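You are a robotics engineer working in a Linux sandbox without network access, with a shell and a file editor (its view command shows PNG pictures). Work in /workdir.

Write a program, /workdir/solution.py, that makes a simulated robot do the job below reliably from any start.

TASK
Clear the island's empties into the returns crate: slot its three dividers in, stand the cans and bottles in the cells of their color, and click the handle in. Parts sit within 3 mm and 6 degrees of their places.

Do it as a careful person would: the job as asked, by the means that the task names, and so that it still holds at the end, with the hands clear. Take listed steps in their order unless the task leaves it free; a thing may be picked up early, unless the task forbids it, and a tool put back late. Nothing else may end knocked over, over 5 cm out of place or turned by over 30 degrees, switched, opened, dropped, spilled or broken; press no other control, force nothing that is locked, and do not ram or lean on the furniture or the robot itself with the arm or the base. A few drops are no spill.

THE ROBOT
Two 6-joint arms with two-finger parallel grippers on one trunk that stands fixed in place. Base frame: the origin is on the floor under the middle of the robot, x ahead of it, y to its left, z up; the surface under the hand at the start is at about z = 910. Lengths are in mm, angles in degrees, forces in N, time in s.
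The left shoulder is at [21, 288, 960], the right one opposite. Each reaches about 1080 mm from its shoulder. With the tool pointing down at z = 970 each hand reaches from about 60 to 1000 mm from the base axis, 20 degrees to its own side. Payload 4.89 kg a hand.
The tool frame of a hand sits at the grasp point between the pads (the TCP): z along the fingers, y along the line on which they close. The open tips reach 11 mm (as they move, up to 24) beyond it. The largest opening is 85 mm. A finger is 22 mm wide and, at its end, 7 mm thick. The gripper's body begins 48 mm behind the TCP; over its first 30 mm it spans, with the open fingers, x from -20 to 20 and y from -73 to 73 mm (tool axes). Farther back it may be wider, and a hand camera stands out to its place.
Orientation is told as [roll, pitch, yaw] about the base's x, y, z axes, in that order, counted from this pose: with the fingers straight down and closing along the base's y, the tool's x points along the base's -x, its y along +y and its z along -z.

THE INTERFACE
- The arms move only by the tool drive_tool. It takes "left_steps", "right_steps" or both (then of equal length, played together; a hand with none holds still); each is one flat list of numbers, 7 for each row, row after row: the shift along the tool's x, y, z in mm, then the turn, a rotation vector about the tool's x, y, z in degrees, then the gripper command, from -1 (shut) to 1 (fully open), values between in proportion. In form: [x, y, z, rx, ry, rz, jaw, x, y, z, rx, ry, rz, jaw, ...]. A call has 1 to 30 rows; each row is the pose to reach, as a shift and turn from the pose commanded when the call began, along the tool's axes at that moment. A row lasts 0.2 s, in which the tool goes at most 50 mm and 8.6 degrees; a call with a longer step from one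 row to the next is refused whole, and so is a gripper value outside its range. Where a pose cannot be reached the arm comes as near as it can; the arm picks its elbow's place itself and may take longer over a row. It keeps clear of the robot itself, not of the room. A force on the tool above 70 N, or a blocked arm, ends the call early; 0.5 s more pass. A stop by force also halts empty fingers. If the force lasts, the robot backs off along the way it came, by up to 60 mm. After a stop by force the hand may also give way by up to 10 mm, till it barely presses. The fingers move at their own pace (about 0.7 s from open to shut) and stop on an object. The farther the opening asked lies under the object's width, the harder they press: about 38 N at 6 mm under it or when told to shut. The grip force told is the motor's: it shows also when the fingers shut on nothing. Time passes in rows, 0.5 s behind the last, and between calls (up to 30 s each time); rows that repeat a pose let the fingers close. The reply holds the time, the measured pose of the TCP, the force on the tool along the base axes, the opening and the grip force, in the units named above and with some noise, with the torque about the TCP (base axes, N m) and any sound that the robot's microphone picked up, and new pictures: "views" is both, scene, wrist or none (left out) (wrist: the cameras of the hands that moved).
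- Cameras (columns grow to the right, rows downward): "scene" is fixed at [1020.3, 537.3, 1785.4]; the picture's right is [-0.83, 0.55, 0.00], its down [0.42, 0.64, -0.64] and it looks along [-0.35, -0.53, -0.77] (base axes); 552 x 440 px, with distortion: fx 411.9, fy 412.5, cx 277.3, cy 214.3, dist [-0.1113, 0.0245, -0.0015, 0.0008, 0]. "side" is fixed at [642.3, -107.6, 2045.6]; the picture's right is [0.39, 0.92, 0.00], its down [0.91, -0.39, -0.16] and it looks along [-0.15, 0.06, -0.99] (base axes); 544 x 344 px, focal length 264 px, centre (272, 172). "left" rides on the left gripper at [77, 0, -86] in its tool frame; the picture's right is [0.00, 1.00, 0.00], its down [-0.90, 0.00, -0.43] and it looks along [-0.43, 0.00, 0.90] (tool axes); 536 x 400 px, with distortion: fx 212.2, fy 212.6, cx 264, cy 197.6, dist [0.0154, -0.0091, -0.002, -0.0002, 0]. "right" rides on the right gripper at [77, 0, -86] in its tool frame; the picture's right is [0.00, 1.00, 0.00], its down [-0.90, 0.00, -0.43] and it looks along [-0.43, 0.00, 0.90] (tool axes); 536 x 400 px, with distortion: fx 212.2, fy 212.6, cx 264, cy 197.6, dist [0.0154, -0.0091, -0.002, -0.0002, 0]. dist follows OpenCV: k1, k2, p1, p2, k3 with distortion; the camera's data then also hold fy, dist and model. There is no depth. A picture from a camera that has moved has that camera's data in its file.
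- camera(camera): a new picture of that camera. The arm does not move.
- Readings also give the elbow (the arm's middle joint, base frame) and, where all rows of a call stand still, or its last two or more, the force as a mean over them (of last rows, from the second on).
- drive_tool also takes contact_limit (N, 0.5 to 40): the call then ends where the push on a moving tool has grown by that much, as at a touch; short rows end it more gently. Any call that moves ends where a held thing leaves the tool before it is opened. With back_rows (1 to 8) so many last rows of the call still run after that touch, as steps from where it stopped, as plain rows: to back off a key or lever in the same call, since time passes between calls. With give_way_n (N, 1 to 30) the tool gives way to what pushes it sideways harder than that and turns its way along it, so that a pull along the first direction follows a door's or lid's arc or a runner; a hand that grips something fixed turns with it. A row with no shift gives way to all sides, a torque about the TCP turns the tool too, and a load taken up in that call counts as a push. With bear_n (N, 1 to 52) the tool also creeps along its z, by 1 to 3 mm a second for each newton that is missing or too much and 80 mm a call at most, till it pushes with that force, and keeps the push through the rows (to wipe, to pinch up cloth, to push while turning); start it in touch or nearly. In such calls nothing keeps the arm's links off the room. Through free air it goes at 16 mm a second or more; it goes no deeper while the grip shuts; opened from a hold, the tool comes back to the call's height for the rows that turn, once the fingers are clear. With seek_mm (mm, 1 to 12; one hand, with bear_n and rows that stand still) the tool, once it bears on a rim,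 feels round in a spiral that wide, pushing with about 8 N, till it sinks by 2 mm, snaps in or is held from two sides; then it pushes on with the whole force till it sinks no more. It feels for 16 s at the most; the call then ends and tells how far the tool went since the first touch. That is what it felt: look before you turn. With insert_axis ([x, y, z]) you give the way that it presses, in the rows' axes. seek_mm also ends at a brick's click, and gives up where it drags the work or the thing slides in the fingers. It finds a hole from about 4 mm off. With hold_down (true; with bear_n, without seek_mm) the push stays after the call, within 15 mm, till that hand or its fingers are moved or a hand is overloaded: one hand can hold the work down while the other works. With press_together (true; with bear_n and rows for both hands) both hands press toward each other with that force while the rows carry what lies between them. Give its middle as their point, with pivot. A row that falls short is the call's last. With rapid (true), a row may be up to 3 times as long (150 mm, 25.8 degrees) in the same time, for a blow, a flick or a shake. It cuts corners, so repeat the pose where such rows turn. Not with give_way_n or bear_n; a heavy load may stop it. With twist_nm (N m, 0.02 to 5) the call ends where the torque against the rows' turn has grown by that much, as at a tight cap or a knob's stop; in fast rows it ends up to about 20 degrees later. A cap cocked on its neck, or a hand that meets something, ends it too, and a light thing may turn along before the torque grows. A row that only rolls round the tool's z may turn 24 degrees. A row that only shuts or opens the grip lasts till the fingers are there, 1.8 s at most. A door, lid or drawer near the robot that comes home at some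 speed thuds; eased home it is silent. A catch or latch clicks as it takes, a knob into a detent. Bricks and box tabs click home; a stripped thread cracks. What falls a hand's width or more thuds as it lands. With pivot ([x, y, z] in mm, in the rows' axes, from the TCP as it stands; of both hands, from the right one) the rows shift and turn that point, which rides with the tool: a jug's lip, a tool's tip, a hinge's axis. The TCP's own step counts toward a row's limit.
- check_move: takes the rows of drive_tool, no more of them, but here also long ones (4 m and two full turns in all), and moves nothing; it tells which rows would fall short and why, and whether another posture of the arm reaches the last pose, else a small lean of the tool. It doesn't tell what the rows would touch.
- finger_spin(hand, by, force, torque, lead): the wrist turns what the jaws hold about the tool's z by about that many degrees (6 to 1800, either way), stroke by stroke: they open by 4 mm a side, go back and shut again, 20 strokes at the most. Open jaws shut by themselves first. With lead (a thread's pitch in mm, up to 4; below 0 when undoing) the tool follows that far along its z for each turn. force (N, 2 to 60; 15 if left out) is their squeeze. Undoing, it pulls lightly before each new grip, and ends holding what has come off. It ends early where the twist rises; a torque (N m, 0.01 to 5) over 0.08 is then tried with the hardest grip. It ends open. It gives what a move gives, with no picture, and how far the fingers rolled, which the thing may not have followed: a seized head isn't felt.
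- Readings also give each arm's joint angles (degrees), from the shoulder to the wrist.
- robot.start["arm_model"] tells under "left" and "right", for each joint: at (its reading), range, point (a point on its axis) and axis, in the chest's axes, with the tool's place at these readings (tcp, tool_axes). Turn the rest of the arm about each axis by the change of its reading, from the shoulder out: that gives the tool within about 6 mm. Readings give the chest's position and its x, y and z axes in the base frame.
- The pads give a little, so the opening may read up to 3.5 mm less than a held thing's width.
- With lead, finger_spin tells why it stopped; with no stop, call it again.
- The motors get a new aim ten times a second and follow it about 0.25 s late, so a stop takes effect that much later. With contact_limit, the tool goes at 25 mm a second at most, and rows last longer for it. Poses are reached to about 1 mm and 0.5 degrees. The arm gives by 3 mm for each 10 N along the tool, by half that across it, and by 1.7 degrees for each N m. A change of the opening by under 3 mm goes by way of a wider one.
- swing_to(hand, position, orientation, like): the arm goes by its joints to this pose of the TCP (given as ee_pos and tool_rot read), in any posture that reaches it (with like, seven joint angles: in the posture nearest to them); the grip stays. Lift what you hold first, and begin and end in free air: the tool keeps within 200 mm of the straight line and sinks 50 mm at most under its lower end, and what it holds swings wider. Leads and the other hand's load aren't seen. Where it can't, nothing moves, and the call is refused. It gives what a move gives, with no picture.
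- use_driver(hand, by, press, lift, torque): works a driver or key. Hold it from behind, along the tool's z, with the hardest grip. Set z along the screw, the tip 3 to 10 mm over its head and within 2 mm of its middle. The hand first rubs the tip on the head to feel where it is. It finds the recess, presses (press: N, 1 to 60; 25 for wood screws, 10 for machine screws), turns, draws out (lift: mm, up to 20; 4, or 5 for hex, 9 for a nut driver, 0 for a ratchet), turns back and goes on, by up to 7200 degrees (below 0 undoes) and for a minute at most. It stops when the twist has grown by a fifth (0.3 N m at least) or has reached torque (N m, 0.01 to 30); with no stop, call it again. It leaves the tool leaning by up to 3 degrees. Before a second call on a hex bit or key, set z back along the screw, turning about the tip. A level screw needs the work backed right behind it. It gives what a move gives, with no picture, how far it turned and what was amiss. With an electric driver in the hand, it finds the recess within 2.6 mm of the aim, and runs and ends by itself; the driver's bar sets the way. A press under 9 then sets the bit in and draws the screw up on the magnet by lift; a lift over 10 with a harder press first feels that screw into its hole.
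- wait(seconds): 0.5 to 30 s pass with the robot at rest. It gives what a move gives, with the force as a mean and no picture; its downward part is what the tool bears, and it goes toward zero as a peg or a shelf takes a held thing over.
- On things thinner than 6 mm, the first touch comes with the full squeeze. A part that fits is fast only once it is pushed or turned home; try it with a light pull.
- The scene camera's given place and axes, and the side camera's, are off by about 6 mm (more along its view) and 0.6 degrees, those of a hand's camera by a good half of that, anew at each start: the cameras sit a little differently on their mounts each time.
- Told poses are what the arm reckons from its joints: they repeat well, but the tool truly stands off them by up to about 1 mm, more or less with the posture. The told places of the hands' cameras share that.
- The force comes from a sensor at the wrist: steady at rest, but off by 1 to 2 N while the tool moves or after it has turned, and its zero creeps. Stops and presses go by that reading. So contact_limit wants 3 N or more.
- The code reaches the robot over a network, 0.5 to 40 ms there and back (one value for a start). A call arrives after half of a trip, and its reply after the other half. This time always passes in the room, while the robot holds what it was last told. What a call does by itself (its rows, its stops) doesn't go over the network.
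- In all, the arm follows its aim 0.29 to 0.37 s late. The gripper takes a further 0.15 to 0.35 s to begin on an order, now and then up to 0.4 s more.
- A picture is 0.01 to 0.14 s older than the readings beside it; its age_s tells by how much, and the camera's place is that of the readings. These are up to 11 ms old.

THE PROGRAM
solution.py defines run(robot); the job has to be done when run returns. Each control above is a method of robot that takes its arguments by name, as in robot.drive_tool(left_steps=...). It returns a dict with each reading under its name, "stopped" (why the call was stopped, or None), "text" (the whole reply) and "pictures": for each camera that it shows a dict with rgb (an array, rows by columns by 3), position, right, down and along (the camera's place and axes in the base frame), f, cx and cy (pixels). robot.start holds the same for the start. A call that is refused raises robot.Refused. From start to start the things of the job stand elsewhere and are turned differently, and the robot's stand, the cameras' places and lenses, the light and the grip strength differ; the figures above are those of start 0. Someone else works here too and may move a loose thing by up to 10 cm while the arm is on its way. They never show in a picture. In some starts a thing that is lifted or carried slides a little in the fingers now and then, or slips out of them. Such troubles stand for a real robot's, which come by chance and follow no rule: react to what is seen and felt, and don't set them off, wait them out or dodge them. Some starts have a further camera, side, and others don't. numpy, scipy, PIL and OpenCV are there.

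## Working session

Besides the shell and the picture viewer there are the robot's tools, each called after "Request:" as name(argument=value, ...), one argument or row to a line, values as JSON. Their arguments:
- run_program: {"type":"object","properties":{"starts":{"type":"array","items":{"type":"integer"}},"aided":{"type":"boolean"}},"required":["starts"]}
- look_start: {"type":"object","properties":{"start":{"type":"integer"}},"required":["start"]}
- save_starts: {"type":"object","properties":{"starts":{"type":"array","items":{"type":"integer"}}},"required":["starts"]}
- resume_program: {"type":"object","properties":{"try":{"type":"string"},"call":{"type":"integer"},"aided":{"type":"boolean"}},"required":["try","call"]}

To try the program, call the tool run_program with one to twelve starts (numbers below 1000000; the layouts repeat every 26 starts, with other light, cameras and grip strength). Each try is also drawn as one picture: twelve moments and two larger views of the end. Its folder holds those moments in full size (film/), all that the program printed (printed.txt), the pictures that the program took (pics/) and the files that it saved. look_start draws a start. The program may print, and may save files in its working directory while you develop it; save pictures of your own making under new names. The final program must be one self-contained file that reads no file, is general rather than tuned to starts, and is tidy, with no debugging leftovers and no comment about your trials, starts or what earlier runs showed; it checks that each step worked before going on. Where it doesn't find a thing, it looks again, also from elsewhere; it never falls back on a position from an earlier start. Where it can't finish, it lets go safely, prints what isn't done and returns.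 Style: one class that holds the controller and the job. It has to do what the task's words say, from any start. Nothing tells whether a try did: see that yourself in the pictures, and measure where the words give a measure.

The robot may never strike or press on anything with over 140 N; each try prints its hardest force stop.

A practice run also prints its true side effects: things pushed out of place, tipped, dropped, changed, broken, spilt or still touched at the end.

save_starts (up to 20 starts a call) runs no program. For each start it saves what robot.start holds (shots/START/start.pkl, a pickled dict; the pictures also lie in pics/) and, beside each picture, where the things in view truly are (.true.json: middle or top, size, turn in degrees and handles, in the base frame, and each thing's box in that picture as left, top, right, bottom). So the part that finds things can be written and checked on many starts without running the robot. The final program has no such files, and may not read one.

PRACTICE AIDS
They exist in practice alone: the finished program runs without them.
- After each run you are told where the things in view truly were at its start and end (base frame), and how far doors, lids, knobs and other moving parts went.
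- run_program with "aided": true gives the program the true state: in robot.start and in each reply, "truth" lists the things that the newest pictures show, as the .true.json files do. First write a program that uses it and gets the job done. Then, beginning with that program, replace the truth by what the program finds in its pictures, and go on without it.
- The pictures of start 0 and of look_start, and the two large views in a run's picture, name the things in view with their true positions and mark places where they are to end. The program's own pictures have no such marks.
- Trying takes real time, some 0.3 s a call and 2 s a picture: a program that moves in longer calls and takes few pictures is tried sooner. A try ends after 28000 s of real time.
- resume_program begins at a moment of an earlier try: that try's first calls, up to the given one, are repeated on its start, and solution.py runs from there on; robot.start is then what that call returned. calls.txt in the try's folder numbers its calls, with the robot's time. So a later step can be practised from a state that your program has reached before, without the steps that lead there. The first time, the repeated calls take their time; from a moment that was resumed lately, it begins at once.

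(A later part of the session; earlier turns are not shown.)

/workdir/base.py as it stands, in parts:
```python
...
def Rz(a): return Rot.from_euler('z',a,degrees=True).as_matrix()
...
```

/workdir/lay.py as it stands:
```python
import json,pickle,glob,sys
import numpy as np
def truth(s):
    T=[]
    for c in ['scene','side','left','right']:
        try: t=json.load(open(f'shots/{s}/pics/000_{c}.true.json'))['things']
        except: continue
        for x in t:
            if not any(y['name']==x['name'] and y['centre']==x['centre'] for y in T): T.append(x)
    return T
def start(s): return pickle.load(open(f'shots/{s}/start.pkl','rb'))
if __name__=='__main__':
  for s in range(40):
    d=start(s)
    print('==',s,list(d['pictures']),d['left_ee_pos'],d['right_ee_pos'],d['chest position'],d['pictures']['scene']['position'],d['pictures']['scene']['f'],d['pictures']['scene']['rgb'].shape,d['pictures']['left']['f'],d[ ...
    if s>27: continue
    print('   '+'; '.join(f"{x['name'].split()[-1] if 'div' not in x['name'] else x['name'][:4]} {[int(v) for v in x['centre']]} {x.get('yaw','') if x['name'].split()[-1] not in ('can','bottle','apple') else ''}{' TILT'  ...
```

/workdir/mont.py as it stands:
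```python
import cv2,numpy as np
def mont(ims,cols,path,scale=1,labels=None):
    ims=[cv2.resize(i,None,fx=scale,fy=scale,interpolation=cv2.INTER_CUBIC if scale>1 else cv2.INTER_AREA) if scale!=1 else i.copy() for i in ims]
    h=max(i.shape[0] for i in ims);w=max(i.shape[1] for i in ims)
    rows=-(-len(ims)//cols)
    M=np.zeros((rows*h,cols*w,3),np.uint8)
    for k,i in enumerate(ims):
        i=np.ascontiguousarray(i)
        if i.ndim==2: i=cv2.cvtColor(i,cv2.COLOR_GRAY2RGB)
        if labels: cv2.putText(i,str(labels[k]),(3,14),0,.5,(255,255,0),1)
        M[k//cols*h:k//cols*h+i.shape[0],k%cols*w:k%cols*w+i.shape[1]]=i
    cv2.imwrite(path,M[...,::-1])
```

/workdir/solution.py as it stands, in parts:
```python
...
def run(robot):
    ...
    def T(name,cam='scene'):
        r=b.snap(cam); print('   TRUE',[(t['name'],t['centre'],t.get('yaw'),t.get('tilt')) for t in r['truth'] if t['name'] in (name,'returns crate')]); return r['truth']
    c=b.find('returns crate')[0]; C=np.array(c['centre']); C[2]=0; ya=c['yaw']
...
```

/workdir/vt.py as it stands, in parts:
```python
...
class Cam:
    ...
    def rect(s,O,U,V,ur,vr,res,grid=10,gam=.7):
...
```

```bash
cd /workdir; grep -v "^left_\|^right_\|^chest\|joints allow" runs/005*/printed.txt | sed "s/returns crate/C/; s/None {}//; s/\.0\b//g; s/  */ /g; s/^right //" | cut -c1-260 | sed -n 7,62p
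```

```text
t 20.6 cmd [ 659. -299. 1170.] err [-109.8 91.8 58.2] [ 0.2 -0.1 86.3] F [2.2, -3.1, -1.4] [0.55, 0.33, 0.01] gap 26 0 None {'right hand out of reach, approached as far as the arm can': 'row 11 (row 11: joint 6 at its end (1 is at the shoulder); short by 13 mm
t 23.1 cmd [ 659. -299. 1030.] err [ 0.2 1. -0.8] [0. 0. 0.1] F [3, -3.8, -0.9] [0.66, 0.45, 0.03] gap 26 0.1 
 TRUE [('C', [692, 15, 1018], 102, 0), ('long divider', [659, -299, 949], 107, 0)]
t 24.7 cmd [ 659. -299. 968.] err [ 3.3 1.9 36.1] [ 0.1 -1.4 0.1] F [1.2, -1.9, 4.3] [0.67, 0.42, 0] gap 26 0.4 stopped in row 4 (right hand): the force on the tool passed its limit at 73 N (the readings are from after the stop); the commanded pose is now the 
 TRUE [('C', [692, 15, 1018], 102, 0), ('long divider', [661, -299, 949], 107, 3)]
t: 26.6
stops so far: 1, the hardest at 73 N
t 26.6 cmd [ 662.3 -297.1 1004.1] err [0. 0. 0.] [0. 0. 0.] F [2.3, -3.3, -0.9] [0.58, 0.36, 0.02] gap 0 33.3 None {'stops so far': '1, the hardest at 73 N'}
 TRUE [('C', [692, 15, 1018], 102, 0), ('long divider', [659, -300, 949], 107, 0)]
t 27.6 cmd [ 659. -299. 1000.] err [1. 1.1 3.9] [ 0. -0.2 0. ] F [2.6, -2, 7.6] [0.73, 0.46, 0.01] gap 0 33.2 None {'stops so far': '1, the hardest at 73 N'}
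t 29.1 cmd [ 659. -299. 1060.] err [ 0.6 0.3 -0.1] [0. 0. 0.] F [3.2, -4, -1.1] [0.71, 0.47, 0.02] gap 0 33.1 None {'stops so far': '1, the hardest at 73 N'}
 TRUE [('C', [692, 15, 1018], 102, 0), ('long divider', [659, -300, 949], 107, 0)]
t 30.2 cmd [ 656.6 -299.2 1100. ] err [ 2.9 -0.5 -35.6] [-0.9 -1.2 81.3] F [2.9, -3.7, -1.5] [0.67, 0.42, 0.01] gap 0 32.6 None {'right hand out of reach, approached as far as the arm can': 'row 2 (row 2: joint 6 at its end (1 is at the shoulder); short by 2 m
t 31.1 cmd [ 594.2 -5.8 1100. ] err [ 65.3 -293.8 -35.6] [-0.9 -1.2 81.3] F [2.7, -3.8, -1.3] [0.66, 0.4, 0.02] gap 0 33.1 None {'right hand out of reach, approached as far as the arm can': 'row 1 (row 1: joint 6 at its end (1 is at the shoulder); short by 27 
t 32 cmd [ 652.9 6.7 1100. ] err [ 5.6 -305.7 -35.5] [-0.5 -1.5 81.3] F [2.8, -4, -1] [0.7, 0.42, 0.02] gap 0 33.3 None {'right hand out of reach, approached as far as the arm can': 'row 1 (row 1: joint 6 at its end (1 is at the shoulder); short by 28 mm and 7
 TRUE [('C', [692, 15, 1018], 102, 0), ('long divider', [659, -300, 949], 107, 0)]
t 33 cmd [ 652.9 6.7 1025. ] err [ 5.6 -305.7 39.5] [-0.5 -1.5 81.3] F [2.9, -4.2, -1.1] [0.74, 0.42, 0.02] gap 0 33 None {'right hand out of reach, approached as far as the arm can': 'row 1 (row 1: joint 6 at its end (1 is at the shoulder); short by 28 mm and
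 TRUE [('C', [692, 15, 1018], 102, 0), ('long divider', [659, -300, 949], 107, 0)]
t 34.1 cmd [ 692. 15. 1025.] err [ -32.2 -305.8 38.2] [0.5 0. 0.5] F [0.7, 0.7, -0.2] [-0.09, 0.1, 0.03] gap 0 33.3 None {'right hand out of reach, approached as far as the arm can': 'row 1 (row 1: joint 6 at its end (1 is at the shoulder); short by 32 mm and 
 TRUE [('C', [692, 15, 1018], 102, 0), ('long divider', [659, -300, 949], 107, 0)]
t 35.6 cmd [ 672.2 -173.2 1047.4] err [ -11. -107.4 14.1] [-0.1 -0. 0.8] F [-0.8, -0.6, 0.5] [0.08, -0.12, 0] gap 0 32.7 None {'right hand out of reach, approached as far as the arm can': 'row 4 (row 4: joint 6 at its end (1 is at the shoulder); short by 6 mm 
5, 88.9, 175.5]
hand out of reach, approached as far as the arm can: row 4 (row 4: joint 6 at its end (1 is at the shoulder); short by 6 mm and 1 degrees)
stops so far: 1, the hardest at 73 N
 TRUE [('C', [692, 15, 1018], 102, 0), ('long divider', [659, -300, 949], 107, 0)]
t 37.6 cmd [ 669.9 -196.9 1031.4] err [ -7.3 -72.4 25.2] [0.5 0. 1. ] F [0.3, -0.1, -0.2] [-0.01, 0.05, -0.02] gap 0 32.8 None {'right hand out of reach, approached as far as the arm can': 'row 6 (row 6: joint 6 at its end (1 is at the shoulder); short by 5 mm
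 TRUE [('C', [692, 15, 1018], 102, 0), ('long divider', [659, -300, 949], 107, 0)]
t 39.3 cmd [ 662.6 -269.3 1056.6] err [0. 0. 0.] [0.1 0. 0. ] F [0.1, 0.2, -0.2] [-0.04, 0.02, -0.02] gap 26 0 None {'stops so far': '1, the hardest at 73 N'}
t 40.2 cmd [ 692. 15. 1080.] err [ -28.2 -274.5 -22.7] [0.4 0. 0.8] F [-0.5, 0.3, 0.1] [-0.04, -0.07, -0.02] gap 26 0 None {'right hand out of reach, approached as far as the arm can': 'row 1 (row 1: joint 6 at its end (1 is at the shoulder); short by 26 mm an
 TRUE [('C', [692, 15, 1018], 102, 0), ('long divider', [659, -300, 949], 107, 0)]
t 41.2 cmd [6.235e+02 4.000e-01 1.170e+03] err [ 38.2 -251.1 -108. ] [-0.1 -0. 0.8] F [-0.2, -0.6, -0.2] [0.06, -0.03, -0.01] gap 26 0.1 None {'right hand out of reach, approached as far as the arm can': 'row 1 (row 1: joint 6 at its end (1 is at the shoulder)
t 42.1 cmd [ 726. -279. 1170.] err [ -63.4 27.2 -107.2] [ 1.2 -2.6 80.2] F [0.1, 0.3, 0.5] [-0.05, 0.03, -0.04] gap 26 0.1 None {'right hand out of reach, approached as far as the arm can': 'row 1 (row 1: joint 6 at its end (1 is at the shoulder); short by 11 
t 43.6 cmd [ 726. -279. 1030.] err [-0.2 -0.5 -0.5] [0.1 0. 0. ] F [0.7, 0.6, 0.3] [-0.12, 0.11, 0] gap 26 0 None {'stops so far': '1, the hardest at 73 N'}
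 TRUE [('C', [692, 15, 1018], 102, 0), ('short divider', [726, -279, 949], 107, 0), ('short divider', [693, -289, 949], 107, 0)]
t 45.1 cmd [ 726. -279. 968.] err [ 2.1 -2.6 35. ] [ 0.2 -1.5 -0.1] F [-1.1, -5.9, 69.5] [0.08, 0.27, -0.02] gap 29.1 12.4 None {'stops so far': '1, the hardest at 73 N'}
 TRUE [('C', [692, 15, 1018], 102, 0), ('short divider', [727, -279, 949], 107, 2), ('short divider', [693, -289, 949], 107, 0)]
t 46.2 cmd [ 728.1 -281.6 1003. ] err [2.1 0.3 1.3] [-0.6 -0.3 -0. ] F [-0.9, 0.9, 7.3] [-0.22, -0.09, -0.05] gap 4.8 2 stopped in row 1 (right hand): the force on the tool passed its limit at 73 N (the readings are from after the stop); the commanded pose is 
 TRUE [('C', [692, 15, 1018], 102, 0), ('short divider', [726, -271, 949], 107, 6), ('short divider', [693, -289, 949], 107, 0)]
t 47.1 cmd [ 726. -279. 1000.] err [ 1.8 -1.8 4. ] [ 0.1 -0.4 -0.1] F [1.6, -4.7, 12.3] [-0.17, 0.05, 0.01] gap 0 32.6 None {'stops so far': '2, the hardest at 73 N'}
t 48.6 cmd [ 726. -279. 1060.] err [ 0.5 -0.1 -2.3] [ 0.5 0.1 -0.1] F [0.7, 1, 0.1] [-0.16, 0.11, 0] gap 0 34.6 None {'stops so far': '2, the hardest at 73 N'}
 TRUE [('C', [692, 15, 1018], 102, 0), ('short divider', [723, -268, 949], 107, 0), ('short divider', [693, -289, 949], 107, 0)]
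t 49.6 cmd [ 656.6 -299.2 1100. ] err [ 66.6 17.1 -40.5] [ 0.1 -3.6 82. ] F [0.5, 0.1, 0.1] [-0.02, 0.1, -0.02] gap 0 34.7 None {'right hand out of reach, approached as far as the arm can': 'row 1 (row 1: joint 6 at its end (1 is at the shoulder); short by 4 m
t 50.5 cmd [ 594.2 -5.8 1100. ] err [ 128. -275.6 -40.2] [ 0.6 -4. 82. ] F [0.2, 0.8, 0.1] [-0.12, 0.04, 0] gap 0 34.5 None {'right hand out of reach, approached as far as the arm can': 'row 1 (row 1: joint 6 at its end (1 is at the shoulder); short by 27 mm a
t 51.4 cmd [ 643.1 4.6 1080. ] err [ 79.2 -286. -20.3] [ -3.3 -4.4 172. ] F [0, 0.9, 0] [-0.13, 0, 0.01] gap 0 34.5 None {'right hand out of reach, approached as far as the arm can': 'row 1 (row 1: joint 6 at its end (1 is at the shoulder); short by 14 mm and 
t 52.4 cmd [ 683.8 53.6 1040. ] err [ 38.5 -335. 19.7] [ -3.3 -4.4 172. ] F [0.3, 0.9, 0.2] [-0.14, 0.06, 0] gap 0 35 None {'right hand out of reach, approached as far as the arm can': 'row 1 (row 1: joint 6 at its end (1 is at the shoulder); short by 15 mm an
 TRUE [('C', [692, 15, 1018], 102, 0), ('short divider', [723, -268, 949], 107, 0), ('short divider', [693, -289, 949], 107, 0)]
t 54.1 cmd [ 708.7 -163.2 1046.4] err [ 11.2 -105.5 11.7] [0.5 0. 1. ] F [0.2, -1.3, -0.3] [0.21, 0, -0.01] gap 0 34.3 None {'right hand out of reach, approached as far as the arm can': 'row 5 (row 5: joint 6 at its end (1 is at the shoulder); short by 6 mm an
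.7, 86.7, 175.3]
hand out of reach, approached as far as the arm can: row 5 (row 5: joint 6 at its end (1 is at the shoulder); short by 6 mm and 1 degrees)
stops so far: 2, the hardest at 73 N
 TRUE [('C', [692, 15, 1018], 102, 0), ('short divider', [723, -268, 949], 107, 0), ('short divider', [693, -289, 949], 107, 0)]
t 56 cmd [ 710.4 -183.9 1031. ] err [ 7.7 -72.6 23.2] [0.5 0. 0.9] F [0.6, 0.1, 0.5] [-0.02, 0.12, 0.01] gap 0 34.7 None {'right hand out of reach, approached as far as the arm can': 'row 6 (row 6: joint 6 at its end (1 is at the shoulder); short by 5 mm and 1
 TRUE [('C', [692, 15, 1018], 102, 0), ('short divider', [723, -268, 949], 107, 0), ('short divider', [693, -289, 949], 107, 0)]
t 57.6 cmd [ 718.1 -256.5 1054.2] err [0. 0. 0.] [0. 0. 0.] F [0.5, 0.1, 0.7] [-0.04, 0.09, 0.02] gap 26 0.1 None {'stops so far': '2, the hardest at 73 N'}
t 58.5 cmd [ 683.8 53.6 1080. ] err [ 34. -302. -26.] [0. 0. 0.5] F [-0.2, 0.7, -0.2] [-0.1, -0.01, 0.01] gap 26 0 None {'right hand out of reach, approached as far as the arm can': 'row 1 (row 1: joint 6 at its end (1 is at the shoulder); short by 31 mm and 1
 TRUE [('C', [692, 15, 1018], 102, 0), ('short divider', [723, -268, 949], 107, 0), ('short divider', [693, -289, 949], 107, 0)]
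```

```bash
cd /workdir; grep -m1 "stopped in" runs/005*/printed.txt | cut -c130-; python3 -c "
import pickle; from mont import *
P=pickle.load(open('runs/005_start25/pics.pkl','rb')); print(len(P))
g=lambda i:(255*(P[i]['rgb']/255.)**.6).astype('uint8')
I=[0,1,2,3,4,5,6,7,8]
mont([g(i) for i in I],3,'v/a.jpg',labels=I)
"
```

```text
ped in row 4 (right hand): the force on the tool passed its limit at 73 N (the readings are from after the stop); the commanded pose is now the measured one {'stops so far': '1, the hardest at 73 N', 'stopped in row 4 (right hand)': 'the force on the tool passed its limit at 73 N (the readings are from after the stop); the commanded pose is now the measured one'}
43
```

View /workdir/v/a.jpg

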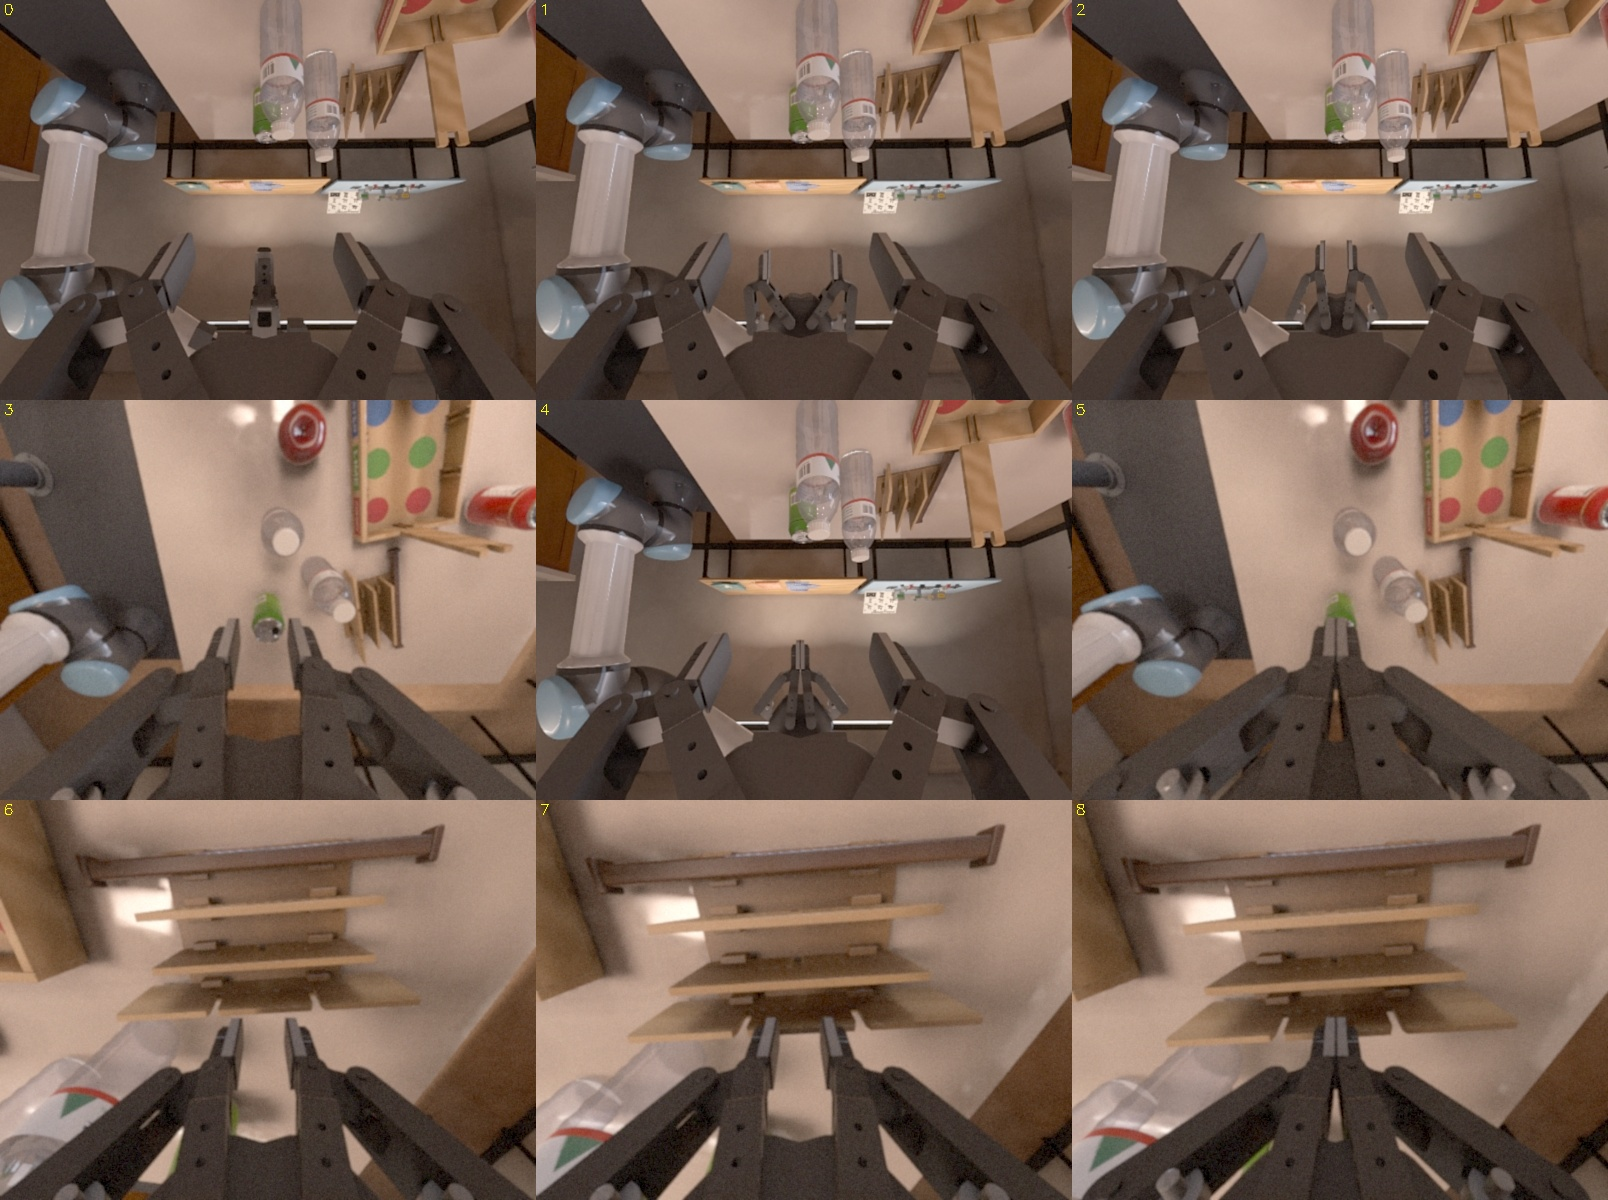

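```bash
cd /workdir
cat > m3.py <<'E'
from vt import *
P=pickle.load(open('runs/005_start25/pics.pkl','rb'))
ims=[Cam(P[k]).rect([450,-112,1280],[1,0,0],[0,0,-1],(-90,90),(-100,40),.36,20,.5) for k in (1,2,4)]
H=np.array([757,-270,927]);U,V,W=Rz(107).T
ims+=[Cam(P[7]).rect(H+7*W,U,V,(100,150),(-20,20),.1,5),Cam(P[7]).rect(H+7*W,U,V,(-150,-100),(-20,20),.1,5),Cam(P[7]).rect(H+7*W,U,V,(-25,25),(-20,20),.1,5)]
mont(ims,3,'v/a.jpg')
E
python3 m3.py
```

```text
(no output)
```

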